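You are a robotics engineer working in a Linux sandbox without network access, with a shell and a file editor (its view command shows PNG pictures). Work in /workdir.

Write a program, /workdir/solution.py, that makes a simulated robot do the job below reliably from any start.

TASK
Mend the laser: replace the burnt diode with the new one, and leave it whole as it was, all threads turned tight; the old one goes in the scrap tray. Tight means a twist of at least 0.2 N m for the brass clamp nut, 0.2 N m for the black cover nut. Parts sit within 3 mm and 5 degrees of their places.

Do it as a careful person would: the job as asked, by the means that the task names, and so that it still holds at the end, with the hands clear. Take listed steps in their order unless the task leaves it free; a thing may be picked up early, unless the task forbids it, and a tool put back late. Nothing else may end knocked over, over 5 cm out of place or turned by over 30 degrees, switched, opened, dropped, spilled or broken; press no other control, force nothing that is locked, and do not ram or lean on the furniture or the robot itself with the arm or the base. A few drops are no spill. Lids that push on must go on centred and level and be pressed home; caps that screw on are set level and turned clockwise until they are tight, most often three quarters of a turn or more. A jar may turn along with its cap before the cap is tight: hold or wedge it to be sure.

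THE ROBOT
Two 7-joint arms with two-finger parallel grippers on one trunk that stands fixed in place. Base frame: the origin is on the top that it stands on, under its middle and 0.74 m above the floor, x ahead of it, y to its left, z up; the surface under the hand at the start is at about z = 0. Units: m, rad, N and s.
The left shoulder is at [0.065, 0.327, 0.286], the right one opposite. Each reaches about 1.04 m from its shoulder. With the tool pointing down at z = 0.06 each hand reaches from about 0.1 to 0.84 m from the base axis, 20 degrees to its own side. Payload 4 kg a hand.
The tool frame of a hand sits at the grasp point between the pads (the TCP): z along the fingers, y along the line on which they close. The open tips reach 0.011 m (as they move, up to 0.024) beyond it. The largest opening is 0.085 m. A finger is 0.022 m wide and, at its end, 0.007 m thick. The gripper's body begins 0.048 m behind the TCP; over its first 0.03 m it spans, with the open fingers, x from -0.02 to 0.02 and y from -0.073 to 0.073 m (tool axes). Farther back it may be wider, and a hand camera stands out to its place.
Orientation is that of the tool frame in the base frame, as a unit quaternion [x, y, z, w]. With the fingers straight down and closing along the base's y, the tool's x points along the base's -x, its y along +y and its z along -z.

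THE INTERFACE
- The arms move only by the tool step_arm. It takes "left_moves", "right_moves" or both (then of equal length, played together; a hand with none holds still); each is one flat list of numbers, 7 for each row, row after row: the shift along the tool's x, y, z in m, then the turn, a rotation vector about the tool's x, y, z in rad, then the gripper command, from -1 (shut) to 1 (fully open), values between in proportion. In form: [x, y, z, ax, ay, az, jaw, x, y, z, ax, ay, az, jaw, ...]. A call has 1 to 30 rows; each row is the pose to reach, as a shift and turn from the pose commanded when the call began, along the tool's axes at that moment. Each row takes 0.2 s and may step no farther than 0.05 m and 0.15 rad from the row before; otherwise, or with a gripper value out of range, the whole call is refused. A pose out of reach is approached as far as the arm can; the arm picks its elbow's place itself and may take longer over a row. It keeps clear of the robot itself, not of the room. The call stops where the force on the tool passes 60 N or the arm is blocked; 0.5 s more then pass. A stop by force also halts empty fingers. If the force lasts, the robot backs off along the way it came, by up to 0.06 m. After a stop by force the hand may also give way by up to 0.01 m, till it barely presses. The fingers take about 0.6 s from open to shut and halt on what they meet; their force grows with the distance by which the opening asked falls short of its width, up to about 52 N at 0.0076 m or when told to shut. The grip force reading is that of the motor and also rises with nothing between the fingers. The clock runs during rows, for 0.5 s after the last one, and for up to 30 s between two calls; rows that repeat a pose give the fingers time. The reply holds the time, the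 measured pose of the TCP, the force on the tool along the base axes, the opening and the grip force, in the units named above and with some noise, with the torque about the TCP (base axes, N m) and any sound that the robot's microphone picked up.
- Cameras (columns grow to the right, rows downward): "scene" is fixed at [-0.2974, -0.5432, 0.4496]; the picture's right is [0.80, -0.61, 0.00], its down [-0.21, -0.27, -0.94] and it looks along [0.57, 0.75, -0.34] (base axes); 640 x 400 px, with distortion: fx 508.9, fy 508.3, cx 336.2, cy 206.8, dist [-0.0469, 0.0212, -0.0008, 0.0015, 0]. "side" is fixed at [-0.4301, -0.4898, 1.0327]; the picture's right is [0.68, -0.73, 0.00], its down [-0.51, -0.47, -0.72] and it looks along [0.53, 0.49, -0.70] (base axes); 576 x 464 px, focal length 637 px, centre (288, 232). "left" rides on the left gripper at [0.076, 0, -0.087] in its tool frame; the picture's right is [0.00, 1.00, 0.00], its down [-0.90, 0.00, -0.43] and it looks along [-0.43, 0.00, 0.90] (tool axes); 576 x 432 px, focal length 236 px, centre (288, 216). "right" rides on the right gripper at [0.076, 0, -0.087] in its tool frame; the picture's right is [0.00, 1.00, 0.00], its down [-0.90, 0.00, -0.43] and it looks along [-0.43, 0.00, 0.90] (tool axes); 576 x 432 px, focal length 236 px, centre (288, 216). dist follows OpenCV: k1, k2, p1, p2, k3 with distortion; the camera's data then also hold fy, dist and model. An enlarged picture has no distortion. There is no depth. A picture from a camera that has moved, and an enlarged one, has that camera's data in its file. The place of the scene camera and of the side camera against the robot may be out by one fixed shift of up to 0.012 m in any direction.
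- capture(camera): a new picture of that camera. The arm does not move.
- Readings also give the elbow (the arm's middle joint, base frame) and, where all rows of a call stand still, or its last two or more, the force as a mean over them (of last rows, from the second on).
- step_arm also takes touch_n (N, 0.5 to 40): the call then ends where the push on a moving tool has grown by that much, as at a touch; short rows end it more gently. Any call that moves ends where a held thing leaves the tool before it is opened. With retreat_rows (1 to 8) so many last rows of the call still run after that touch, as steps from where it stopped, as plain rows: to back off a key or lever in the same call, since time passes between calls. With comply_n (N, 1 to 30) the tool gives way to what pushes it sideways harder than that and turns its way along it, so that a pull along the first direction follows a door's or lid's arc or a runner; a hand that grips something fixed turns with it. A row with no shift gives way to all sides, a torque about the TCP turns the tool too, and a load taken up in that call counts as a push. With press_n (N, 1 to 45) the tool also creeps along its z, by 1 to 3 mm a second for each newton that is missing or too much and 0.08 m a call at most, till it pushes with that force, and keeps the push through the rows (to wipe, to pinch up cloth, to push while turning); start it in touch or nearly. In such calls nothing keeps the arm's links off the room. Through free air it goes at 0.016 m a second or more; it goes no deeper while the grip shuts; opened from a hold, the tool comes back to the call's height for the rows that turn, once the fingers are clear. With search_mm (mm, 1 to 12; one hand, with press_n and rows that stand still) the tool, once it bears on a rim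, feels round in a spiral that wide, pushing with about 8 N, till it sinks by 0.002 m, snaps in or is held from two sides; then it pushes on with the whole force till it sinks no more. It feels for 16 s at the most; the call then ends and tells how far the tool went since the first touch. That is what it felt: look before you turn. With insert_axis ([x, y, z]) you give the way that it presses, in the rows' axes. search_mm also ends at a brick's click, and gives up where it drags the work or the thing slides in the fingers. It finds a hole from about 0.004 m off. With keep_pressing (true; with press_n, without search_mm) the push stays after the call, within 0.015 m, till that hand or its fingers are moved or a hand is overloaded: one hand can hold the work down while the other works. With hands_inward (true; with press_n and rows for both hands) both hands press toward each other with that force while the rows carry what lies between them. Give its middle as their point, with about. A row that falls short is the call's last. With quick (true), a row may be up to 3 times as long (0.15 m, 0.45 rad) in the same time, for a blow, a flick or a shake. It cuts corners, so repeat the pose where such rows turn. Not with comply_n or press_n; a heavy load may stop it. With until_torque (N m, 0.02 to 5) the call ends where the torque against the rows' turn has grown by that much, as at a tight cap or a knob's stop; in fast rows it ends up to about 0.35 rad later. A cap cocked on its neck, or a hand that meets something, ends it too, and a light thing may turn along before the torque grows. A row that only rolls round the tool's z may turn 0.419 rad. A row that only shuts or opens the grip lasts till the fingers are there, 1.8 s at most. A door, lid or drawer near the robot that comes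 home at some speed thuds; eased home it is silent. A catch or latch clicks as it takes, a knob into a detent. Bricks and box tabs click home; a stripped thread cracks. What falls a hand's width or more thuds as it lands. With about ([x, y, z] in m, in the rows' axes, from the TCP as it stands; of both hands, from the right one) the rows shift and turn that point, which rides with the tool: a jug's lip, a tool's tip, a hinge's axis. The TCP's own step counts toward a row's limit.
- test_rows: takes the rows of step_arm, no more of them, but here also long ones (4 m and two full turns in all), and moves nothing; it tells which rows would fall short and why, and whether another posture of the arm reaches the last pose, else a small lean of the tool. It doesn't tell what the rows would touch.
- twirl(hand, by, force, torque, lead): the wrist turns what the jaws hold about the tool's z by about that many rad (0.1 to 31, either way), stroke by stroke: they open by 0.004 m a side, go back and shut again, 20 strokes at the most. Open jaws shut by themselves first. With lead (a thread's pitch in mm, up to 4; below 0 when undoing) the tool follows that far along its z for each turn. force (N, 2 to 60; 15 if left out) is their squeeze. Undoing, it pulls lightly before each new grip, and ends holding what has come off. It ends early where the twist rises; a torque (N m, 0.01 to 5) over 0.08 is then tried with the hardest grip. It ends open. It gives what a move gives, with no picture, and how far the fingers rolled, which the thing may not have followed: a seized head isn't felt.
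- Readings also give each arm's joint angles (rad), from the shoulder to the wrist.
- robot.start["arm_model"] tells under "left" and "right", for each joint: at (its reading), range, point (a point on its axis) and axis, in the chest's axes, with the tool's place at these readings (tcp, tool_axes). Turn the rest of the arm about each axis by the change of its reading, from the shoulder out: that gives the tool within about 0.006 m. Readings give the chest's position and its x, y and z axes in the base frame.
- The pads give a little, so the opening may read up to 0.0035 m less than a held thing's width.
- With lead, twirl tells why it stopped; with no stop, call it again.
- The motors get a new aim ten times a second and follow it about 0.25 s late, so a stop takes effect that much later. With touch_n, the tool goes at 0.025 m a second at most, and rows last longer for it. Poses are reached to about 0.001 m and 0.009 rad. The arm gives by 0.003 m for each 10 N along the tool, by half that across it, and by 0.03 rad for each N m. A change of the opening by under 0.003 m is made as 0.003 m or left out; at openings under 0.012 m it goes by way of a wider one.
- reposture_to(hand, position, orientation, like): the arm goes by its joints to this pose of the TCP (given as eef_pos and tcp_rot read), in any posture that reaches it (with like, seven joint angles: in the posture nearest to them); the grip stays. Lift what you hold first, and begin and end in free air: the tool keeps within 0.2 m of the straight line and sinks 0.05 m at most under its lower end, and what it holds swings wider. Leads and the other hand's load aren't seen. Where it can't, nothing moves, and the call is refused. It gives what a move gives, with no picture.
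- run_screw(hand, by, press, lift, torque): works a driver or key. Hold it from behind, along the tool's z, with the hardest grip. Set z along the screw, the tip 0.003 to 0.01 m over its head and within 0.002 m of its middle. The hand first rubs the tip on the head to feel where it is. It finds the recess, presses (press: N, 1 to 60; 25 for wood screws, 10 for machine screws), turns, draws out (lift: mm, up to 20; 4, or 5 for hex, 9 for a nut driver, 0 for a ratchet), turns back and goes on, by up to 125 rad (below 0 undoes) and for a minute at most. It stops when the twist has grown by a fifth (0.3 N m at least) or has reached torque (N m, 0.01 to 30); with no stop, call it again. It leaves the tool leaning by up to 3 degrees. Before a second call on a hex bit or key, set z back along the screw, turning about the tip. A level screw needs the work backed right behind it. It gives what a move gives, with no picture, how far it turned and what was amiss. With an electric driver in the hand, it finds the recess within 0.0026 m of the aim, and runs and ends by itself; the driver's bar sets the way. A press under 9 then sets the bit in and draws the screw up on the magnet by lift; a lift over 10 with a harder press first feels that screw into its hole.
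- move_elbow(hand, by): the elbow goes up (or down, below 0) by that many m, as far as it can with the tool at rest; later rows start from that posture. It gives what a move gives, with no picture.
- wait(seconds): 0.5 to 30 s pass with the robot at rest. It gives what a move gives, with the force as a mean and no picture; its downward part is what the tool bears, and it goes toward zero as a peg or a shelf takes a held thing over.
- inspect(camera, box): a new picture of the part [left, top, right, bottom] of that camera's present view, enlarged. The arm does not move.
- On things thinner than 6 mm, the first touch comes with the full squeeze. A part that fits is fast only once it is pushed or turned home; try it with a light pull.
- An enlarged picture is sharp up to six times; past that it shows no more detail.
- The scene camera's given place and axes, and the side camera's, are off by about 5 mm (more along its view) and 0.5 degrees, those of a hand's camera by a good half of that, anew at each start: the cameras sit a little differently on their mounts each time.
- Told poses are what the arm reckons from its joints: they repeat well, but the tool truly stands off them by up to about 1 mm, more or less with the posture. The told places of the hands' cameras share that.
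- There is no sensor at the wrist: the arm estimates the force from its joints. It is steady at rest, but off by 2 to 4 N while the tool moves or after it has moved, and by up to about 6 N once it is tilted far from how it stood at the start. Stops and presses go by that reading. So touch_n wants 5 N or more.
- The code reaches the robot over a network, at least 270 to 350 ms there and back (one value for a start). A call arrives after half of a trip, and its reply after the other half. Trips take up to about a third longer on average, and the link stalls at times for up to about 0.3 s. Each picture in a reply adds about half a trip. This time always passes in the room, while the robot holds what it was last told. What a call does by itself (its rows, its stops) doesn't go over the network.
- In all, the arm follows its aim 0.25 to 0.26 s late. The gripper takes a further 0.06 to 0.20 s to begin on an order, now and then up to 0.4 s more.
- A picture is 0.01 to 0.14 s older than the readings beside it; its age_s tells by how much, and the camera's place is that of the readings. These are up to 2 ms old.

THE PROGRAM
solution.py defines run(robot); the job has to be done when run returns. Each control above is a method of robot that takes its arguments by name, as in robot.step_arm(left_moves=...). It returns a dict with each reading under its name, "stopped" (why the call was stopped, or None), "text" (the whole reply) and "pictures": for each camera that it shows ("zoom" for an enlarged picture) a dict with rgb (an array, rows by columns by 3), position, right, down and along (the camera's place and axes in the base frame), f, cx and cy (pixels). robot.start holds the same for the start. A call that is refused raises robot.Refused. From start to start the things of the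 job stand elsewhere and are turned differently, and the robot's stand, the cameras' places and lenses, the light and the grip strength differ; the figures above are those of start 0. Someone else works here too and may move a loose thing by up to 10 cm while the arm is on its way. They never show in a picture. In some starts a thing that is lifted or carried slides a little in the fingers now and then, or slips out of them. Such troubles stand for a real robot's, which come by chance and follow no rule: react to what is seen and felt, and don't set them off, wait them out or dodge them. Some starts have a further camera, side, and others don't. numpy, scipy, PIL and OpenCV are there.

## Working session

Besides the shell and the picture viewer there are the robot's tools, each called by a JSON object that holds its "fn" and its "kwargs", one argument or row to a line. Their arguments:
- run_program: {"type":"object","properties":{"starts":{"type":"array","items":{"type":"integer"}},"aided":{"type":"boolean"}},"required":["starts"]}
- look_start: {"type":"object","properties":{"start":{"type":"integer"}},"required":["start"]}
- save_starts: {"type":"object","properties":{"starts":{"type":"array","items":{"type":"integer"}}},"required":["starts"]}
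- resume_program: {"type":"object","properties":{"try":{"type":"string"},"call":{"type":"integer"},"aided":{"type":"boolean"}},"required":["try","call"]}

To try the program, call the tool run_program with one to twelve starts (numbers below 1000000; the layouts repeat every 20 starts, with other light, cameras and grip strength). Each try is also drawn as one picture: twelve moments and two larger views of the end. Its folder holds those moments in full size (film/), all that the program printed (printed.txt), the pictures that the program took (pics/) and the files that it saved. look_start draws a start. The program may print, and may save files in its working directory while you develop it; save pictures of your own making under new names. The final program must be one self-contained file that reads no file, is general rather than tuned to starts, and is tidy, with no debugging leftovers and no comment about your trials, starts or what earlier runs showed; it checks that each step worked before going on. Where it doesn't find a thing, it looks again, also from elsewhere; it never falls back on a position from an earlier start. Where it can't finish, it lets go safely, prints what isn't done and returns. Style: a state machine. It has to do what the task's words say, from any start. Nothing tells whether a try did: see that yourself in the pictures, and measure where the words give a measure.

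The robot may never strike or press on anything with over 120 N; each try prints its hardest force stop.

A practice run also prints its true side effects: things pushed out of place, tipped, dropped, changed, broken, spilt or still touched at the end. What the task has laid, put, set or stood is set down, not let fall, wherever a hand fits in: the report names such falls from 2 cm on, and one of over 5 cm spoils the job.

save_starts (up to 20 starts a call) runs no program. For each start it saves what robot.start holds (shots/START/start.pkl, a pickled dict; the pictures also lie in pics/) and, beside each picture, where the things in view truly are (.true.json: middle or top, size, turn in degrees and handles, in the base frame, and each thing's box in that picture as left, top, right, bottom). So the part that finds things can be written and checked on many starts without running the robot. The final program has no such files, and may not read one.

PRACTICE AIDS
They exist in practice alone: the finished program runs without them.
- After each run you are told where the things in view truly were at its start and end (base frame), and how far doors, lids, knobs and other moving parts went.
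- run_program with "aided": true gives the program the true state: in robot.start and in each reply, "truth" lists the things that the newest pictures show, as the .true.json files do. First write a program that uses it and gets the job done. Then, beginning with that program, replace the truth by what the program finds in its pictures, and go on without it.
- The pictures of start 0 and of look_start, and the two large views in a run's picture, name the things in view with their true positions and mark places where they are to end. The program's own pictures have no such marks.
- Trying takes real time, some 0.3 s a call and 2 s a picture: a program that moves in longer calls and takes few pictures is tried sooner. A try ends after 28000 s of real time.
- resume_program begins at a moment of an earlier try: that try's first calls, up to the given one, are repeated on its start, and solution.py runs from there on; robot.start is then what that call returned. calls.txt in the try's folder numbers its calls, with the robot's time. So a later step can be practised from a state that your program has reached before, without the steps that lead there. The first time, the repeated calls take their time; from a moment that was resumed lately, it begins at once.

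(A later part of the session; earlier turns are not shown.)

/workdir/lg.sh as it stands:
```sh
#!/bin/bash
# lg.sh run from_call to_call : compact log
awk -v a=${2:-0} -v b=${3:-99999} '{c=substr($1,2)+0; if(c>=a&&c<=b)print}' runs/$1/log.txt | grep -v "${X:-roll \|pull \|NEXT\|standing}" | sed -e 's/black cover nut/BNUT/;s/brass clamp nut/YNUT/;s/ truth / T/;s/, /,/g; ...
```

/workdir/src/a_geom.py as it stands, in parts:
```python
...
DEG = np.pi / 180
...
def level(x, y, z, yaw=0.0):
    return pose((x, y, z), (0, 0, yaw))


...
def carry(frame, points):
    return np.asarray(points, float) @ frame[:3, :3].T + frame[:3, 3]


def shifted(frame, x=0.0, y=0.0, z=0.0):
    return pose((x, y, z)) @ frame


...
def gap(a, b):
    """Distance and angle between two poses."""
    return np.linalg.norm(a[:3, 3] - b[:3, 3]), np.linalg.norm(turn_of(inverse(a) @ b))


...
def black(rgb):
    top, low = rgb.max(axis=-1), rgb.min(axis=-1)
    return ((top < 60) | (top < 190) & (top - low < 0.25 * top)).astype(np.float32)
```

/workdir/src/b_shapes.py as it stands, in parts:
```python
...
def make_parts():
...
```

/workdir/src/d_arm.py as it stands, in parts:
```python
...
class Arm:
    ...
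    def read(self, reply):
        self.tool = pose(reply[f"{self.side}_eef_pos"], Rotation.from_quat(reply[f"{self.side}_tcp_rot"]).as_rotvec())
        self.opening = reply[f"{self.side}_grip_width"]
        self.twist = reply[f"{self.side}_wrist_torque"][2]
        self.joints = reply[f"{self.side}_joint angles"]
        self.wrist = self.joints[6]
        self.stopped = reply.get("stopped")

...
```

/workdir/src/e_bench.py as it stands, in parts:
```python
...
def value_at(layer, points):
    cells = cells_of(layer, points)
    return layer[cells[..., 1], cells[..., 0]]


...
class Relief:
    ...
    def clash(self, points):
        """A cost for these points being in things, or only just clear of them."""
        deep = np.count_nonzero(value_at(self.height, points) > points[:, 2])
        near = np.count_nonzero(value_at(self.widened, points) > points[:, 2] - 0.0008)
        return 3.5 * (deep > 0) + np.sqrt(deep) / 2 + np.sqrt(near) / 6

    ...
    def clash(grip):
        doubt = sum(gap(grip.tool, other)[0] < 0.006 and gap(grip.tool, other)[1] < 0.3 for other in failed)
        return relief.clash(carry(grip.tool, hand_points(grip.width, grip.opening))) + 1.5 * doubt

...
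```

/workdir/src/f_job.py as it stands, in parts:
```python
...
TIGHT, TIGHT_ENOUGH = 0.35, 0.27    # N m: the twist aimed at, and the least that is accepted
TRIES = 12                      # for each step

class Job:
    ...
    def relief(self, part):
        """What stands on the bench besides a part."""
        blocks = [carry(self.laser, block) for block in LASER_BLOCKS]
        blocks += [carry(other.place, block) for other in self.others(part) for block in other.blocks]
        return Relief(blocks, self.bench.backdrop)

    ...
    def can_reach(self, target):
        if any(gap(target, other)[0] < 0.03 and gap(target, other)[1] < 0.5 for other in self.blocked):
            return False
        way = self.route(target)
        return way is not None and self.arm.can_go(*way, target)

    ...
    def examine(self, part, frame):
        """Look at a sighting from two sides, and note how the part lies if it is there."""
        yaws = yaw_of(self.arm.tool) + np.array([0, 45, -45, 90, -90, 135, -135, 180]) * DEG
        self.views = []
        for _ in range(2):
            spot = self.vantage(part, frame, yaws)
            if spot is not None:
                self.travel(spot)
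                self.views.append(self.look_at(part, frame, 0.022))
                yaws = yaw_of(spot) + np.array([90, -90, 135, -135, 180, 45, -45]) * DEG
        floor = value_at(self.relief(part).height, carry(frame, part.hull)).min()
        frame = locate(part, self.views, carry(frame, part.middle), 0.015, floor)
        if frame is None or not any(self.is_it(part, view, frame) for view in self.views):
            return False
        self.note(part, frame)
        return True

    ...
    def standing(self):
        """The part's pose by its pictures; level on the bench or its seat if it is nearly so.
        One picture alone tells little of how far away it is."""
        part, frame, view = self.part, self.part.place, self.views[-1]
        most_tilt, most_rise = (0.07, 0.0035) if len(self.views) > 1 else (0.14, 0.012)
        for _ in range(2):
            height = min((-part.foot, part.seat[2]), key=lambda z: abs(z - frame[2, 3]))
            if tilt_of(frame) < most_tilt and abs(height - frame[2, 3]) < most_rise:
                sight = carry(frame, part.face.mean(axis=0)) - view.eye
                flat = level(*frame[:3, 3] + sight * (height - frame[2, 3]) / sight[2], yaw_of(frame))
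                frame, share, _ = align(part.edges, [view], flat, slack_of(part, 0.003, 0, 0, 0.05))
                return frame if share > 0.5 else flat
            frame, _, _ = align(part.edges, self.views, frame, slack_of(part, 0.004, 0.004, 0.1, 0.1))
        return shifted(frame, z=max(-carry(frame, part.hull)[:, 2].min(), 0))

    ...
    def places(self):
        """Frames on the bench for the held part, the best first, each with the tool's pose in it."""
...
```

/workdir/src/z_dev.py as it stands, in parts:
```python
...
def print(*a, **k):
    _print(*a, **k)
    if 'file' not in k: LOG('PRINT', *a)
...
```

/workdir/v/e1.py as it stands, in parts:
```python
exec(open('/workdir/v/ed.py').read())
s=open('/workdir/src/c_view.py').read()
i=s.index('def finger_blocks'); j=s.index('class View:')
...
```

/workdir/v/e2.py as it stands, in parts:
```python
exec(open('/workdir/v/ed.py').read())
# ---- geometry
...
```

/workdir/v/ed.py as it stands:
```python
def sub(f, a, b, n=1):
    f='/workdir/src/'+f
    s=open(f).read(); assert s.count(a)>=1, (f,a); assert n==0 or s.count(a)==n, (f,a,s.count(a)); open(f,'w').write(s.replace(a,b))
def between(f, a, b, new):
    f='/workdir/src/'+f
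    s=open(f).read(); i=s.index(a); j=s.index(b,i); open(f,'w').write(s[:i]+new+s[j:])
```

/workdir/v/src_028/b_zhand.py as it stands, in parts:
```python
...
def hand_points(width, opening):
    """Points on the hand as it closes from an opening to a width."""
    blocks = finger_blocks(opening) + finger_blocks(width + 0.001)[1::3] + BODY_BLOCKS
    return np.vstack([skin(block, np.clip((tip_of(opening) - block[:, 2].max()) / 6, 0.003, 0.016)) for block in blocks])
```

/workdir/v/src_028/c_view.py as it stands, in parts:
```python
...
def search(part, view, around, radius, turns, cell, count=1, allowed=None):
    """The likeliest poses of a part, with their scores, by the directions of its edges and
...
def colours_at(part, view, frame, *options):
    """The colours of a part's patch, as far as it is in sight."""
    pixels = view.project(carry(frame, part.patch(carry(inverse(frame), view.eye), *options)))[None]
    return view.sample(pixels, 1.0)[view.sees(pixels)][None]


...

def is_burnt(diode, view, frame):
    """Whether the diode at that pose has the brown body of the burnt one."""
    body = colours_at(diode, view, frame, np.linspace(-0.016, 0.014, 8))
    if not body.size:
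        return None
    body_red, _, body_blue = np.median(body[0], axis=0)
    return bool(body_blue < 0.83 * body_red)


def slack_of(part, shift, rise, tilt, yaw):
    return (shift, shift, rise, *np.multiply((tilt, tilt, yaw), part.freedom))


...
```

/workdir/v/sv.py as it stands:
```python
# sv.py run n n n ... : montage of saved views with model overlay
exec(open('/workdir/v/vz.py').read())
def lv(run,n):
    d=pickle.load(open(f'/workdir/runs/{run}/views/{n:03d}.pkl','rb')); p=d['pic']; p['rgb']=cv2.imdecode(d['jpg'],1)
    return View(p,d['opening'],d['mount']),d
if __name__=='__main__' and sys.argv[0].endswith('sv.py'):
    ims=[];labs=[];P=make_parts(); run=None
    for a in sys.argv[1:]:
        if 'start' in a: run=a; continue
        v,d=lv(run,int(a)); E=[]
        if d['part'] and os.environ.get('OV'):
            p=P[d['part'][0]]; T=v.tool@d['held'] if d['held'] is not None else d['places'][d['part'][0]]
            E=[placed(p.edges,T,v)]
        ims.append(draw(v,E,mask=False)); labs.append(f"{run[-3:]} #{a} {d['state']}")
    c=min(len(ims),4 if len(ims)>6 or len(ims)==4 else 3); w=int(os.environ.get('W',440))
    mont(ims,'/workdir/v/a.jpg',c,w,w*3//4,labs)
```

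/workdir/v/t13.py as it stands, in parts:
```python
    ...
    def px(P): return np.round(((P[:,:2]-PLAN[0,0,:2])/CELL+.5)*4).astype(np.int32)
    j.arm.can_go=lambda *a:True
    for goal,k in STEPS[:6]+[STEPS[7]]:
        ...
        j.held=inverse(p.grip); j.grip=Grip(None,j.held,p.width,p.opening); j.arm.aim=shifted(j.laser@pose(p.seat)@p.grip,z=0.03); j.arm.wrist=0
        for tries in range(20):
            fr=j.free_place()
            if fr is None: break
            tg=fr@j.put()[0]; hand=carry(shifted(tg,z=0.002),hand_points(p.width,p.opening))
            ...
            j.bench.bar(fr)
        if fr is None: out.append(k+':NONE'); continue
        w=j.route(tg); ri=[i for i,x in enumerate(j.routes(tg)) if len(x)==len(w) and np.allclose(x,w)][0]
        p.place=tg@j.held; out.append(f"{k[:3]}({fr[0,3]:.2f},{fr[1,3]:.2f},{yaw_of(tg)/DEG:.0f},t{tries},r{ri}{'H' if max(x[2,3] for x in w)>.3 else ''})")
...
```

```bash
cd /workdir; sed -i 's/^TRIES = 12 /TRIES = 16 /' src/f_job.py; X="roll \|pull \|NEXT\|standing\|LIFT\|GRASP\|held#\|sink\|PARK\|test row" C=150 ./lg.sh 028_start4 1620 1700; echo; X="roll \|pull \|NEXT\|standing\|LIFT\|GRASP\|held#\|sink\|PARK\|test row" C=160 ./lg.sh 028_start7 1566 1730 | grep -v "None \[.*max 0.[0-4]" ; X="roll \|pull \|NEXT\|standing\|LIFT\|held#\|sink\|PARK\|test row" C=170 ./lg.sh 028_start15 1522 1562
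```

```text
[1620 3142]   set_down (270.0,-155.0,0.0|y180.0 t0.0) True sure False tool (264.9,-155.0,63.4|y80.7 t177.2) place (269.9,-154.6,10.7|y-166.8 t89.9) q 
[1620 3142] PRINT GAVE UP clamp bar
[1620 3142] FIND burnt diode (264.9,-155.0,63.4|y80.7 t177.2) w 0.0182
[1645 3165]   locate#[254] burnt diode (262.3,208.8,5.4|y-167.8 t21.7) up [0.   0.37 0.93] mid [262.3 208.8   5.4] max 0.68 2.1s 
[1646 3165]   locate#[255] burnt diode (261.1,215.0,6.4|y-168.8 t0.2) up [ 0. -0.  1.] mid [261.1 215.    6.4] max 0.84 3.1s 
[1647 3165]   locate#[256] burnt diode (260.5,217.1,3.4|y-168.9 t0.9) up [ 0.   -0.02  1.  ] mid [260.5 217.1   3.4] max 0.92 3.1s 
[1648 3165]   locate#[257] burnt diode (261.5,211.9,0.1|y-167.9 t22.4) up [0.   0.38 0.92] mid [261.5 211.9   0.1] max 0.7 3.2s 
[1649 3165]   locate#[258] burnt diode None [ 253.3818 -363.5462    7.9444] max 0.32 3.5s 
[1653 3193]   locate#[260] burnt diode None [ 301.0812 -247.1198   96.5702] max 0.36 3.2s 
[1654 3193]   locate#[261] burnt diode None [ 265.6646 -136.7031    7.9444] max 0.5 1.7s 
[1655 3193]   locate#[262] burnt diode None [326.0812  34.1302   7.9444] max 0.54 2.9s 
[1656 3193]   locate#[263] burnt diode None [ 257.3312 -378.3698    7.9444] max 0.47 1.9s 
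[1657 3193]   locate#[264] burnt diode (280.8,-249.6,97.3|y103.8 t54.5) up [-0.02 -0.81  0.58] mid [ 280.8 -249.6   97.3] max 0.67 2.9s 
[1661 3222]   locate#[266] burnt diode None [ 249.3315 -354.3033    7.9444] max 0.3 2.6s 
[1662 3222]   locate#[267] burnt diode None [ 249.3315 -377.22      7.9444] max 0.29 2.6s 
[1663 3222]   locate#[268] burnt diode None [ 249.3315 -327.22      7.9444] max 0.3 3.4s 
[1664 3222]   locate#[269] burnt diode None [ 276.4148 -350.1367   96.5702] max 0.5 3.0s 
[1665 3222]   locate#[270] burnt diode None [ 276.4148 -310.5533   96.5702] max 0.47 3.2s 
[1669 3249]   locate#[272] burnt diode None [ 240.6101 -335.4553    7.9444] max 0.3 2.5s 
[1670 3249]   locate#[273] burnt diode None [ 240.6101 -312.5386    7.9444] max 0.32 2.7s 
[1671 3249]   locate#[274] burnt diode None [ 240.6101 -358.372     7.9444] max 0.33 3.2s 
[1672 3249]   locate#[275] burnt diode (381.4,-321.4,100.9|y0.4 t3.9) up [ 0.01 -0.07  1.  ] mid [ 381.4 -321.4  100.9] max 0.6 3.0s 
[1679 3284]   locate#[276,277] burnt diode None [ 381.3631 -321.3873  100.9015] max 0.52 7.0s 
[1679 3284] PRINT find: the burnt diode is nowhere to be seen
[1681 3294] FIND burnt diode (381.4,-321.2,185.5|y-10.1 t179.9) w 0.0182
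[1686 3306]   locate#[279] burnt diode (262.4,212.3,-2.1|y-169.0 t7.9) up [-0.    0.14  0.99] mid [262.4 212.3  -2.1] max 0.62 2.1s 
[1687 3306]   locate#[280] burnt diode (177.1,187.6,45.0|y-0.1 t0.2) up [-0.  0.  1.] mid [177.1 187.6  45. ] max 0.93 3.7s T[0.178,0.186,0.042] -90.0
[1693 3324]   locate#[281,282] burnt diode (176.8,186.8,42.2|y-0.1 t1.7) up [-0.03 -0.01  1.  ] mid [176.8 186.8  42.2] max 0.9 7.8s T[0.178,0.186,0.0
[1694 3324]   grip (176.8,181.9,62.9|y-89.9 t155.0) lean 25 w 0.0156 o 0.0240 mountable True put 0.13 0.1s
[1698 3342]   see#283 burnt diode (176.6,187.6,43.5|y-0.1 t0.3) off(-0.9,0.9,1.5|t0.3) [0.91] T[0.178,0.186,0.042] -90.0 3

[1566 3219] DROP new diode (182.7,8.5,143.5|y51.3 t0.2) laser [-0.0224 -0.2144]
[1567 3220] park: dropped on purpose
[1569 3223] FIND new diode (186.6,5.1,164.5|y-38.7 t155.0) w 0.0
[1573 3227]   locate#[407] new diode (362.6,-142.6,5.6|y-0.7 t1.5) up [ 0.   -0.03  1.  ] mid [ 362.6 -142.6    5.6] max 0.94 3.4s T[0.134,-0.031,0.012] 101.0 1
[1574 3227]   locate#[408] new diode (363.0,-143.1,4.9|y-0.9 t1.7) up [ 0.   -0.03  1.  ] mid [ 363.  -143.1    4.9] max 0.95 3.4s T[0.134,-0.031,0.012] 101.0 1
[1575 3227]   locate#[409] new diode (355.1,-110.5,18.6|y-141.2 t49.4) up [ 0.   -0.76  0.65] mid [ 355.1 -110.5   18.6] max 0.67 3.3s T[0.134,-0.031,0.012] 101
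[1576 3227]   locate#[410] new diode (362.9,-139.8,5.0|y4.0 t7.7) up [-0.03  0.13  0.99] mid [ 362.9 -139.8    5. ] max 0.74 3.1s T[0.134,-0.031,0.012] 101.0 13
[1581 3254]   locate#[413] new diode None [136.7268  58.255    7.9444] max 0.72 3.3s T[0.134,-0.031,0.012] 101.0 135
[1582 3254]   locate#[414] new diode None [307.5602  60.3383  21.9444] max 0.59 3.6s T[0.134,-0.031,0.012] 101.0 135
[1583 3254]   locate#[415] new diode None [134.6435  58.255   21.9444] max 0.63 2.4s T[0.134,-0.031,0.012] 101.0 135
[1584 3254]   locate#[416] new diode None [165.8935  60.3383   7.9444] max 0.55 2.8s T[0.134,-0.031,0.012] 101.0 135
[1585 3254]   locate#[417] new diode None [161.7268  58.255   21.9444] max 0.57 3.3s T[0.134,-0.031,0.012] 101.0 135
[1590 3283]   locate#[419] new diode None [180.4768  56.1716  21.9444] max 0.66 3.2s T[0.134,-0.031,0.012] 101.0 135
[1591 3283]   locate#[420] new diode None [178.3935  58.255    7.9444] max 0.68 3.4s T[0.134,-0.031,0.012] 101.0 135
[1592 3283]   locate#[421] new diode (131.8,-33.8,8.6|y-166.4 t7.3) up [0.01 0.13 0.99] mid [131.8 -33.8   8.6] max 0.95 3.2s T[0.134,-0.031,0.012] 101.0 135
[1598 3306]   locate#[422,423] new diode (136.0,-32.5,11.1|y-170.2 t1.3) up [ 0.   -0.02  1.  ] mid [136.  -32.5  11.1] max 0.79 8.5s T[0.134,-0.031,0.012] 101.
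[1603 3323]   locate#[425] new diode None [311.7268  56.1716  21.9444] max 0.6 3.1s T[0.134,-0.031,0.012] 101.0 135
[1604 3323]   locate#[426] new diode None [165.8935  58.255    7.9444] max 0.64 3.1s T[0.134,-0.031,0.012] 101.0 135
[1605 3323]   locate#[427] new diode (133.6,-32.7,9.2|y-169.5 t2.0) up [-0.01 -0.03  1.  ] mid [133.6 -32.7   9.2] max 0.92 3.4s T[0.134,-0.031,0.012] 101.0 135
[1606 3323]   locate#[428] new diode None [320.0602  60.3383   7.9444] max 0.64 3.2s T[0.134,-0.031,0.012] 101.0 135
[1607 3323]   locate#[429] new diode None [167.9768  54.0883  21.9444] max 0.67 2.1s T[0.134,-0.031,0.012] 101.0 135
[1611 3346]   locate#[431] new diode None [311.1083  62.9448  21.9444] max 0.66 3.4s T[0.134,-0.031,0.012] 101.0 135
[1612 3346]   locate#[432] new diode None [165.275   60.8615   7.9444] max 0.58 3.3s T[0.134,-0.031,0.012] 101.0 135
[1613 3346]   locate#[433] new diode None [319.4416  62.9448   7.9444] max 0.68 2.6s T[0.134,-0.031,0.012] 101.0 135
[1614 3346]   locate#[434] new diode None [161.1083  60.8615  21.9444] max 0.5 2.6s T[0.134,-0.031,0.012] 101.0 135
[1615 3346]   locate#[435] new diode None [144.4416  58.7782   7.9444] max 0.72 2.0s T[0.134,-0.031,0.012] 101.0 135
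[1620 3376]   locate#[437] new diode None [321.5249  67.1713  21.9444] max 0.58 2.3s T[0.134,-0.031,0.012] 101.0 135
[1621 3376]   locate#[438] new diode None [169.4416  60.9213  21.9444] max 0.55 3.1s T[0.134,-0.031,0.012] 101.0 135
[1622 3376]   locate#[439] new diode None [319.4416  60.9213   7.9444] max 0.62 2.9s T[0.134,-0.031,0.012] 101.0 135
[1623 3376]   locate#[440] new diode None [165.2749  60.9213   7.9444] max 0.66 2.6s T[0.134,-0.031,0.012] 101.0 135
[1624 3376]   locate#[441] new diode None [171.5249 238.0046  21.9444] max 0.58 3.6s T[0.134,-0.031,0.012] 101.0 135
[1629 3404]   locate#[443] new diode (362.5,-141.1,4.7|y-0.5 t1.2) up [ 0.   -0.02  1.  ] mid [ 362.5 -141.1    4.7] max 0.95 2.1s T[0.134,-0.031,0.012] 101.0 1
[1630 3404]   locate#[444] new diode (363.0,-141.7,3.6|y-0.6 t1.4) up [ 0.   -0.02  1.  ] mid [ 363.  -141.7    3.6] max 0.95 2.8s T[0.134,-0.031,0.012] 101.0 1
[1631 3404]   locate#[445] new diode (360.9,-135.7,7.9|y5.0 t9.8) up [-0.03  0.17  0.99] mid [ 360.9 -135.7    7.9] max 0.76 3.1s T[0.134,-0.031,0.012] 101.0 13
[1633 3404]   locate#[447] new diode None [166.3692  59.6742   7.9444] max 0.67 3.2s T[0.134,-0.031,0.012] 101.0 135
[1639 3434]   locate#[451] new diode None [167.8132  58.0933   7.9444] max 0.68 2.7s T[0.134,-0.031,0.012] 101.0 135
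[1640 3434]   locate#[452] new diode None [169.8966  64.3433  21.9444] max 0.67 3.0s T[0.134,-0.031,0.012] 101.0 135
[1645 3463]   locate#[455] new diode (359.4,-139.2,10.2|y-0.2 t1.7) up [ 0.   -0.03  1.  ] mid [ 359.4 -139.2   10.2] max 0.89 1.8s T[0.134,-0.031,0.012] 101.0 
[1646 3463]   locate#[456] new diode (359.5,-139.6,7.7|y-0.2 t1.4) up [ 0.   -0.03  1.  ] mid [ 359.5 -139.6    7.7] max 0.96 1.9s T[0.134,-0.031,0.012] 101.0 1
[1647 3463]   locate#[457] new diode (358.9,-122.5,6.6|y-166.7 t88.0) up [ 0.05 -1.    0.04] mid [ 358.9 -122.5    6.6] max 0.76 2.0s T[0.134,-0.031,0.012] 101.
[1649 3463]   locate#[459] new diode (359.5,-122.1,19.9|y63.8 t91.7) up [-0.01  1.   -0.03] mid [ 359.5 -122.1   19.9] max 0.63 3.0s T[0.134,-0.031,0.012] 101.0
[1654 3490]   locate#[461] new diode None [231.834  193.0046  42.    ] max 0.51 2.1s T[0.134,-0.031,0.012] 101.0 135
[1655 3490]   locate#[462] new diode None [229.7506 190.9213  37.9444] max 0.56 2.9s T[0.134,-0.031,0.012] 101.0 135
[1656 3490]   locate#[463] new diode None [225.584  180.5046  21.9444] max 0.56 3.3s T[0.134,-0.031,0.012] 101.0 135
[1657 3490]   locate#[464] new diode None [173.5006 232.5879  21.9444] max 0.69 2.9s T[0.134,-0.031,0.012] 101.0 135
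[1661 3510]   locate#[466] new diode (359.5,-140.9,7.8|y-0.1 t0.8) up [ 0.   -0.01  1.  ] mid [ 359.5 -140.9    7.8] max 0.93 3.2s T[0.134,-0.031,0.012] 101.0 1
[1662 3510]   locate#[467] new diode (359.7,-138.1,8.6|y-1.9 t13.2) up [0.01 0.23 0.97] mid [ 359.7 -138.1    8.6] max 0.74 3.7s T[0.134,-0.031,0.012] 101.0 135
[1663 3510]   locate#[468] new diode (359.2,-142.4,5.5|y-0.1 t1.3) up [ 0.   -0.02  1.  ] mid [ 359.2 -142.4    5.5] max 0.93 3.3s T[0.134,-0.031,0.012] 101.0 1
[1665 3510]   locate#[470] new diode (398.1,16.9,11.3|y175.4 t53.9) up [ 0.01 -0.81  0.59] mid [398.1  16.9  11.3] max 0.56 2.1s T[0.134,-0.031,0.012] 101.0 135
[1673 3538]   locate#[476] new diode None [393.4278  18.3168   7.9444] max 0.5 2.1s T[0.134,-0.031,0.012] 101.0 135
[1678 3565]   locate#[478] new diode (360.7,-139.4,12.2|y-0.3 t0.1) up [-0.  0.  1.] mid [ 360.7 -139.4   12.2] max 0.8 2.7s T[0.134,-0.031,0.012] 101.0 135
[1679 3565]   locate#[479] new diode (358.8,-139.2,6.9|t0.7) up [ 0.   -0.01  1.  ] mid [ 358.8 -139.2    6.9] max 0.9 2.0s T[0.134,-0.031,0.012] 101.0 135
[1680 3565]   locate#[480] new diode (404.8,14.5,36.2|y-179.0 t16.6) up [-0.02  0.28  0.96] mid [404.8  14.5  36.2] max 0.65 3.0s T[0.134,-0.031,0.012] 101.0 13
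[1681 3565]   locate#[481] new diode (404.8,9.8,37.3|y-178.1 t19.1) up [-0.01  0.33  0.95] mid [404.8   9.8  37.3] max 0.66 3.0s T[0.134,-0.031,0.012] 101.0 135
[1682 3565]   locate#[482] new diode (403.1,10.9,31.2|y-178.8 t17.7) up [-0.02  0.3   0.95] mid [403.1  10.9  31.2] max 0.61 2.9s T[0.134,-0.031,0.012] 101.0 13
[1686 3593]   locate#[484] new diode (359.7,-138.9,8.8|t1.7) up [ 0.   -0.03  1.  ] mid [ 359.7 -138.9    8.8] max 0.88 3.2s T[0.134,-0.031,0.012] 101.0 135
[1687 3593]   locate#[485] new diode (359.7,-138.5,7.2|t0.9) up [ 0.   -0.02  1.  ] mid [ 359.7 -138.5    7.2] max 0.91 2.3s T[0.134,-0.031,0.012] 101.0 135
[1697 3619]   locate#[493] new diode None [ 380.2041 -258.5525   96.5822] max 0.52 2.1s T[0.134,-0.031,0.012] 101.0 135
[1698 3619]   locate#[494] new diode (383.1,-289.6,115.1|t0.2) up [0. 0. 1.] mid [ 383.1 -289.6  115.1] max 0.64 2.7s T[0.134,-0.031,0.012] 101.0 135
[1698 3619] PRINT find: the new diode is nowhere to be seen
[1700 3644] FIND new diode (399.8,-420.5,359.3|y-100.1 t180.0) w 0.0
[1704 3650]   locate#[496] new diode (362.0,-141.9,5.1|y-0.8 t1.5) up [ 0.   -0.03  1.  ] mid [ 362.  -141.9    5.1] max 0.96 2.9s T[0.134,-0.031,0.012] 101.0 1
[1705 3650]   locate#[497] new diode (362.3,-142.3,4.5|y-0.9 t1.7) up [ 0.   -0.03  1.  ] mid [ 362.3 -142.3    4.5] max 0.96 2.3s T[0.134,-0.031,0.012] 101.0 1
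[1706 3650]   locate#[498] new diode (360.9,-137.2,7.2|y4.2 t8.4) up [-0.03  0.14  0.99] mid [ 360.9 -137.2    7.2] max 0.71 2.8s T[0.134,-0.031,0.012] 101.0 13
[1707 3650]   locate#[499] new diode (361.8,-138.4,5.4|y3.9 t8.0) up [-0.03  0.13  0.99] mid [ 361.8 -138.4    5.4] max 0.8 2.4s T[0.134,-0.031,0.012] 101.0 135
[1708 3650]   locate#[500] new diode None [167.9768  60.3383   7.9444] max 0.54 2.3s T[0.134,-0.031,0.012] 101.0 135
[1712 3673]   locate#[502] new diode None [134.6435  60.3383   7.9444] max 0.66 3.1s T[0.134,-0.031,0.012] 101.0 135
[1713 3673]   locate#[503] new diode None [134.6435  58.255   21.9444] max 0.64 3.2s T[0.134,-0.031,0.012] 101.0 135
[1714 3673]   locate#[504] new diode None [307.5602  60.3383  21.9444] max 0.67 3.3s T[0.134,-0.031,0.012] 101.0 135
[1715 3673]   locate#[505] new diode None [163.8102  60.3383   7.9444] max 0.6 2.9s T[0.134,-0.031,0.012] 101.0 135
[1716 3673]   locate#[506] new diode None [161.7268  58.255   21.9444] max 0.58 2.8s T[0.134,-0.031,0.012] 101.0 135
[1721 3702]   locate#[508] new diode None [178.3935  60.3383   7.9444] max 0.69 2.9s T[0.134,-0.031,0.012] 101.0 135
[1722 3702]   locate#[509] new diode None [180.4768  58.255   21.9444] max 0.69 3.4s T[0.134,-0.031,0.012] 101.0 135
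[1723 3702]   locate#[510] new diode None [136.7268  60.3383   7.9444] max 0.66 2.1s T[0.134,-0.031,0.012] 101.0 135
[1724 3702]   locate#[511] new diode None [140.8935  58.255   21.9444] max 0.7 2.9s T[0.134,-0.031,0.012] 101.0 135
[1725 3702]   locate#[512] new diode (131.5,-32.9,8.5|y-166.5 t7.4) up [0.01 0.13 0.99] mid [131.5 -32.9   8.5] max 0.94 2.3s T[0.134,-0.031,0.012] 101.0 135
[1525 3145]   set_down (455.0,-185.0,0.0|y90.0 t0.0) True sure True tool (454.4,-176.8,57.9|y-89.4 t179.9) place (454.9,-184.7,7.3|y90.2 t0.7) q [-2.328,-0.742,-2.393,1.9
[1525 3145] CHECK burnt diode (454.4,-176.8,57.9|y-89.4 t179.9) w 0.0587
[1526 3145]   see#436 burnt diode (454.7,-179.1,6.6|y90.1 t0.7)  [0.97] T[0.455,-0.178,0.008] 0.0 169
[1526 3145] FIND new diode (454.4,-176.8,57.9|y-89.4 t179.9) w 0.0587
[1529 3152]   see#437 new diode (321.5,-162.8,5.9|y-121.6 t0.1)  [0.92] T[0.321,-0.162,0.008] 148.0 45
[1529 3152] GRASP new diode (312.2,-171.4,160.3|y138.1 t179.7) w 0.0587
[1530 3152]   grip (319.6,-167.2,22.5|y-121.8 t180.0) lean -0 w 0.05 o 0.0590 mountable False put 0.00 6.1s
[1534 3167]   see#438 new diode (321.1,-162.6,6.5|y-123.3 t0.0)  [0.77] T[0.321,-0.162,0.008] 148.0 45
[1536 3171]     stop row 7 the force on the tool changed by as much as was asked; [0.3192,-0.1658,0.0267] w 0.0587 [0.1,-2.0,3.2] [0.17,-0.07,0.07]
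[1536 3171] PRINT grasp: the fingers met something beside the new diode
[1538 3176] FIND new diode (318.9,-165.2,164.4|y-123.3 t179.9) w 0.0587
[1542 3178]   locate#[440] new diode (456.0,-179.6,6.2|y90.9 t2.4) up [-0.   -0.04  1.  ] mid [ 456.  -179.6    6.2] max 0.99 3.6s T[0.321,-0.162,0.008] 148.0 45
[1543 3178]   locate#[441] new diode (456.2,-179.8,5.6|y90.9 t2.6) up [-0.   -0.05  1.  ] mid [ 456.2 -179.8    5.6] max 1.0 3.1s T[0.321,-0.162,0.008] 148.0 45
[1544 3178]   locate#[442] new diode (321.8,-163.6,5.9|y-121.9 t0.1) up [-0.  0.  1.] mid [ 321.8 -163.6    5.9] max 0.91 3.3s T[0.321,-0.162,0.008] 148.0 45
[1550 3199]   locate#[443,444] new diode (321.6,-162.7,7.4|y-121.9 t0.5) up [-0.01 -0.    1.  ] mid [ 321.6 -162.7    7.4] max 0.92 8.4s T[0.321,-0.162,0.008] 148.0 45
[1550 3199] GRASP new diode (321.5,-163.8,159.4|y-9.9 t179.8) w 0.0587
[1551 3199]   grip (319.1,-166.4,22.5|y58.2 t180.0) lean -0 w 0.05 o 0.0590 mountable False put 0.00 7.4s
[1556 3232]   see#445 new diode (321.7,-162.7,6.6|y-121.6 t0.1)  [0.89] T[0.321,-0.162,0.008] 148.0 45
```

```bash
cd /workdir; python3 - <<'EOF'
s=open('v/t13.py').read()
a=s.index("        for tries in range(20):"); b=s.index("        if fr is None:")
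s=s[:a]+"""        fr=None
        for tries,(f_,tl) in enumerate(j.places()):
            tg=f_@tl; hand=carry(shifted(tg,z=0.002),hand_points(p.width,p.opening))
            if j.relief(p).clash(hand)<1 and j.can_reach(tg): fr=f_; break
"""+s[b:]
s=s.replace("j.arm.can_go=lambda *a:True","j.arm.can_go=lambda *a:True")
open('v/t13.py','w').write(s)
EOF
python3 v/t13.py
```

```text
  File "/workdir/v/t13.py", line 29
    tg=fr@j.put()[0]; hand=carry(shifted(tg,z=0.002),hand_points(p.width,p.opening))
IndentationError: unexpected indent
```

```bash
cd /workdir; python3 - <<'EOF'
s=open('v/t13.py').read()
print(s[s.index("        fr=None"):s.index("        w=j.route")])
a=s.index("        fr=None"); b=s.index("        if fr is None: out.append")
s=s[:a]+"""        fr=None
        for tries,(f_,tl) in enumerate(j.places()):
            tg=f_@tl; hand=carry(shifted(tg,z=0.002),hand_points(p.width,p.opening))
            if j.relief(p).clash(hand)<1 and j.can_reach(tg): fr=f_; break
"""+s[b:]
open('v/t13.py','w').write(s)
EOF
python3 v/t13.py > /tmp/t13.txt 2>&1; cp v/a.jpg v/b.jpg; cat /tmp/t13.txt;  python3 v/sv.py 028_start7 421 422 423 427 407 443
```

```text
        fr=None
        for tries,(f_,tl) in enumerate(j.places()):
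            tg=f_@tl; hand=carry(shifted(tg,z=0.002),hand_points(p.width,p.opening))
            if j.relief(p).clash(hand)<1 and j.can_reach(tg): fr=f_; break
        if fr is None: break
            tg=fr@j.put()[0]; hand=carry(shifted(tg,z=0.002),hand_points(p.width,p.opening))
            if j.relief(p).clash(hand)<1 and j.can_reach(tg): break
            j.bench.bar(fr)
        if fr is None: out.append(k+':NONE'); continue

7 L0.21,0.22 nea(0.39,-0.15,-90,t0,r0) far(0.27,-0.15,-90,t0,r0) cov(0.33,-0.28,-90,t0,r0) shi(0.48,-0.30,-90,t0,r0) bra(0.26,-0.10,-90,t0,r0) bar(0.33,-0.12,-90,t0,r0) dio(0.32,0.08,-90,t0,r0)  20s
4 L0.16,0.17 nea(0.33,-0.20,-90,t0,r0) far(0.43,-0.22,-0,t0,r0) cov(0.33,-0.33,-90,t0,r0) shi(0.48,-0.35,-90,t0,r0) bra(0.26,0.01,-90,t0,r0) bar(0.27,-0.17,-90,t0,r0) dio(0.21,-0.17,-0,t0,r0)  19s
16 L0.31,0.07 nea(0.38,-0.25,-90,t0,r0) far(0.17,-0.08,-90,t0,r0) cov(0.32,-0.43,-90,t0,r0) shi(0.47,-0.45,-90,t0,r0) bra(0.37,-0.10,-90,t0,r0) bar(0.30,-0.12,-90,t0,r0) dio(0.30,-0.21,-0,t0,r0)  19s
15 L0.26,0.12 nea(0.33,-0.25,-90,t0,r0) far(0.39,-0.05,-90,t0,r0) cov(0.41,-0.38,-90,t0,r0) shi(0.56,-0.40,-90,t0,r0) bra(0.21,-0.05,-90,t0,r0) bar(0.28,-0.07,-90,t0,r0) dio(0.46,-0.17,-90,t0,r0)  21s
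9 L0.31,0.17 nea(0.45,-0.20,-90,t0,r0) far(0.21,-0.05,-90,t0,r0) cov(0.40,-0.33,-90,t0,r0) shi(0.55,-0.35,-90,t0,r0) bra(0.45,-0.15,-90,t0,r0) bar(0.38,-0.17,-90,t0,r0) dio(0.29,-0.03,-90,t0,r0)  19s
8 L0.21,0.17 nea(0.39,-0.20,-90,t0,r0) far(0.33,-0.27,-90,t0,r0) cov(0.45,-0.33,-90,t0,r0) shi(0.52,-0.14,-90,t0,r0) bra(0.31,-0.21,-90,t0,r0) bar(0.24,-0.13,-90,t0,r0) dio(0.26,0.00,-90,t0,r0)  21s
5 L0.26,0.12 nea(0.39,-0.25,-90,t0,r0) far(0.28,-0.07,180,t0,r0) cov(0.33,-0.38,-90,t0,r0) shi(0.48,-0.41,-90,t0,r0) bra(0.40,-0.20,-90,t0,r0) bar(0.33,-0.22,-90,t0,r0) dio(0.46,-0.15,-90,t0,r0)  20s
14 L0.26,0.12 nea(0.33,-0.25,-90,t0,r0) far(0.40,-0.20,-90,t0,r0) cov(0.33,-0.38,-90,t0,r0) shi(0.48,-0.40,-90,t0,r0) bra(0.32,-0.20,-90,t0,r0) bar(0.25,-0.12,-90,t0,r0) dio(0.46,-0.15,-90,t0,r0)  20s
0 L0.21,0.12 nea(0.33,-0.25,-90,t0,r0) far(0.40,-0.24,-90,t0,r0) cov(0.33,-0.38,-90,t0,r0) shi(0.48,-0.40,-90,t0,r0) bra(0.31,-0.03,-90,t0,r0) bar(0.24,-0.06,-90,t0,r0) dio(0.39,-0.07,-90,t0,r0)  16s
2 L0.21,0.22 nea(0.31,-0.13,-90,t0,r0) far(0.45,-0.18,-90,t0,r0) cov(0.33,-0.28,-90,t0,r0) shi(0.48,-0.30,-90,t0,r0) bra(0.23,-0.12,-90,t0,r0) bar(0.38,-0.12,-90,t0,r0) dio(0.43,-0.05,-90,t0,r0)  17s
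10 L0.26,0.12 nea(0.40,-0.25,-90,t0,r0) far(0.28,-0.17,180,t0,r0) cov(0.33,-0.38,-90,t0,r0) shi(0.48,-0.40,-90,t0,r0) bra(0.29,-0.04,-90,t0,r0) bar(0.34,-0.22,-90,t0,r0) dio(0.44,-0.18,-90,t0,r0)  16s
6 L0.16,0.12 nea(0.38,-0.23,-90,t0,r0) far(0.29,-0.04,-90,t0,r0) cov(0.33,-0.38,-90,t0,r0) shi(0.48,-0.41,-90,t0,r0) bra(0.44,-0.17,-90,t0,r0) bar(0.30,-0.22,-90,t0,r0) dio(0.36,-0.12,-90,t0,r0)  18s
3 L0.16,0.17 nea(0.37,-0.17,-90,t0,r0) far(0.44,-0.07,-90,t0,r0) cov(0.33,-0.33,-90,t0,r0) shi(0.48,-0.35,-90,t0,r0) bra(0.43,-0.12,-90,t0,r0) bar(0.30,-0.17,-90,t0,r0) dio(0.36,-0.10,-90,t0,r0)  21s
13 L0.21,0.17 nea(0.39,-0.18,-90,t0,r0) far(0.46,-0.12,-90,t0,r0) cov(0.39,-0.33,-90,t0,r0) shi(0.54,-0.35,-90,t0,r0) bra(0.38,-0.04,-90,t0,r0) bar(0.32,-0.14,-90,t0,r0) dio(0.38,-0.11,-90,t0,r0)  20s
12 L0.31,0.17 nea(0.43,-0.15,-90,t0,r0) far(0.22,-0.11,-90,t0,r0) cov(0.44,-0.33,-90,t0,r0) shi(0.58,-0.34,-90,t0,r0) bra(0.29,-0.12,-90,t0,r0) bar(0.36,-0.17,-90,t0,r0) dio(0.29,-0.04,-90,t0,r0)  17s
11 L0.31,0.17 nea(0.40,-0.15,-90,t0,r0) far(0.40,-0.20,-90,t0,r0) cov(0.33,-0.33,-90,t0,r0) shi(0.48,-0.35,-90,t0,r0) bra(0.30,-0.08,-90,t0,r0) bar(0.33,-0.16,-90,t0,r0) dio(0.30,-0.01,-90,t0,r0)  16s
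1 L0.21,0.17 nea(0.34,-0.14,-90,t0,r0) far(0.49,-0.05,-90,t0,r0) cov(0.44,-0.33,-90,t0,r0) shi(0.53,-0.14,-90,t0,r0) bra(0.26,0.01,-90,t0,r0) bar(0.41,-0.07,-90,t0,r0) dio(0.41,-0.15,180,t0,r0)  18s
```

View /workdir/v/a.jpg

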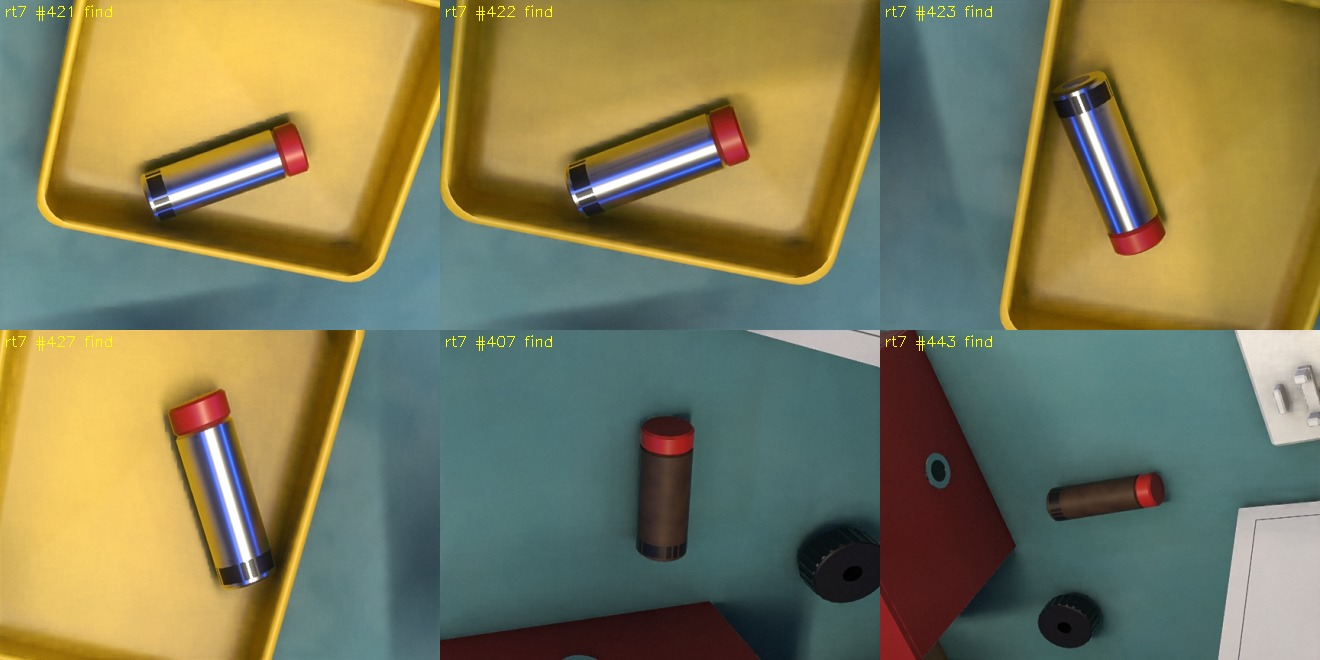

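```bash
cd /workdir; cat > v/t17.py <<'EOF'
exec(open('/workdir/v/sv.py').read())
import re
P=make_parts(); d=P['diode']; out={'new':[], 'burnt':[]}
for run in sorted(glob.glob('runs/02[6-8]_start*')):
    run=run[5:]
    for l in open(f'runs/{run}/log.txt'):
        m=re.search(r'(?:see#|locate#\[)(\d+)\]? (new|burnt) diode \(([-\d.]+),([-\d.]+),([-\d.]+)\|y([-\d.]+) t([\d.]+)\).*truth \[([-\d.]+), ([-\d.]+), ([-\d.]+)\]',l)
        if not m: continue
        x,y,z,yaw,t=map(float,m.groups()[2:7]); tr=np.array(list(map(float,m.groups()[7:])))
        if t>9 or np.linalg.norm(tr[:2]-(x/1000,y/1000))>0.006: continue
        v,_=lv(run,int(m[1])); b=colours_at(d,v,level(x/1000,y/1000,z/1000,yaw*DEG),np.linspace(-0.016,0.014,8))[0]
        if not len(b): continue
        r=b[:,2]/(b[:,0]+1e-6); md=np.median(b,axis=0)
        out[m[2]].append((md[2]/md[0],np.percentile(r,75),np.percentile(r,90),run,m[1]))
for k,o in out.items():
    a=np.array([x[:3] for x in o]); print(k,len(o),'min',a.min(0),'max',a.max(0)); print(sorted(o,key=lambda x:x[1]*(1 if k=='new' else -1))[:4])
EOF
python3 v/t17.py | sed 's/np.float32//g'
```

```text
new 81 min [0.8556 0.9751 0.9996] max [2.3236 3.8689 4.7178]
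[((0.9057909), (0.97511613), (1.11461), '028_start16', '253'), ((0.92499125), (0.99187577), (0.9995605), '026_start2', '43'), ((0.94189924), (0.9973229), (0.99988014), '026_start2', '40'), ((0.99034107), (0.99912274), (1.0005795), '026_start10', '40')]
burnt 56 min [0.5214 0.5553 0.5699] max [0.7579 0.8067 1.17  ]
[((0.75789034), (0.80667806), (0.8614528), '027_start8', '44'), ((0.74561065), (0.7739755), (0.8072455), '027_start5', '44'), ((0.7362384), (0.7523856), (0.7781063), '027_start14', '39'), ((0.7184799), (0.7116437), (0.7251745), '027_start8', '41')]
```

```bash
cd /workdir; cat > v/e3.py <<'EOF'
exec(open('/workdir/v/ed.py').read())
between('c_view.py','def is_burnt(','def slack_of','''def is_burnt(diode, view, frame):
    """Whether the diode at that pose is brown all over. The new one mirrors what is around it."""
    body = colours_at(diode, view, frame, np.linspace(-0.016, 0.014, 8))[0] + 1
    return bool(np.percentile(body[:, 2] / body[:, 0], 75) < 0.89) if body.size else None


''')
sub('f_job.py','''        for _ in range(2):
            height = min((-part.foot, part.seat[2]), key=lambda z: abs(z - frame[2, 3]))
''','''        floor = value_at(self.relief(part).height, carry(frame, part.middle))
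        for _ in range(2):
            height = min((-part.foot, floor - part.foot, part.seat[2]), key=lambda z: abs(z - frame[2, 3]))
''')
sub('f_job.py','''level on the bench or its seat if it is nearly so.''','''level on what is under it if it is nearly so.''')
EOF
python3 v/e3.py; cat > v/t18.py <<'EOF'
exec(open('/workdir/v/sv.py').read())
d=make_parts()['diode']
for n in (421,422,423,427):
    v,_=lv('028_start7',n); f=level(.136,-.0325,.0111,-170.2*DEG); b=colours_at(d,v,f,np.linspace(-0.016,0.014,8))[0]
    print(n,is_burnt(d,v,f),np.median(b,axis=0),np.percentile(b[:,2]/b[:,0],75))
EOF
python3 v/t18.py
```

```text
421 False [138.5416 140.2418  97.7599] 1.474629
422 False [120.8755 110.4855  85.3448] 1.0077851
423 False [131.5454 113.8359 106.1582] 1.4164324
427 False [159.7273 132.2617 104.8472] 1.4198636
```

```bash
cd /workdir; cat > v/e3.py <<'EOF'
exec(open('/workdir/v/ed.py').read())
sub('f_job.py','''        floor = value_at(self.relief(part).height, carry(frame, part.middle))
        for _ in range(2):
            height = min((-part.foot, floor - part.foot, part.seat[2]), key=lambda z: abs(z - frame[2, 3]))
''','''        floor = value_at(self.relief(part).height, carry(frame, part.middle))
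        heights = [part.seat[2]] if gap(frame, part.home)[0] < 0.015 else [-part.foot, floor - part.foot]
        for _ in range(2):
            height = min(heights, key=lambda z: abs(z - frame[2, 3]))
''')
EOF
python3 v/e3.py; ./build.sh dev; cat > devcfg.py <<'EOF'
SEED = 2
PLAN_ = [('near_nut', 2), ('far_nut', 0), ('cover', 1), ('shield', 1), ('brass_nut', 2), ('bar', 3), ('burnt', 1), ('diode', 1)]
exec(open('/workdir/v/cfg_drop.py').read(), globals())
EOF
```

```text
1889 solution.py
```

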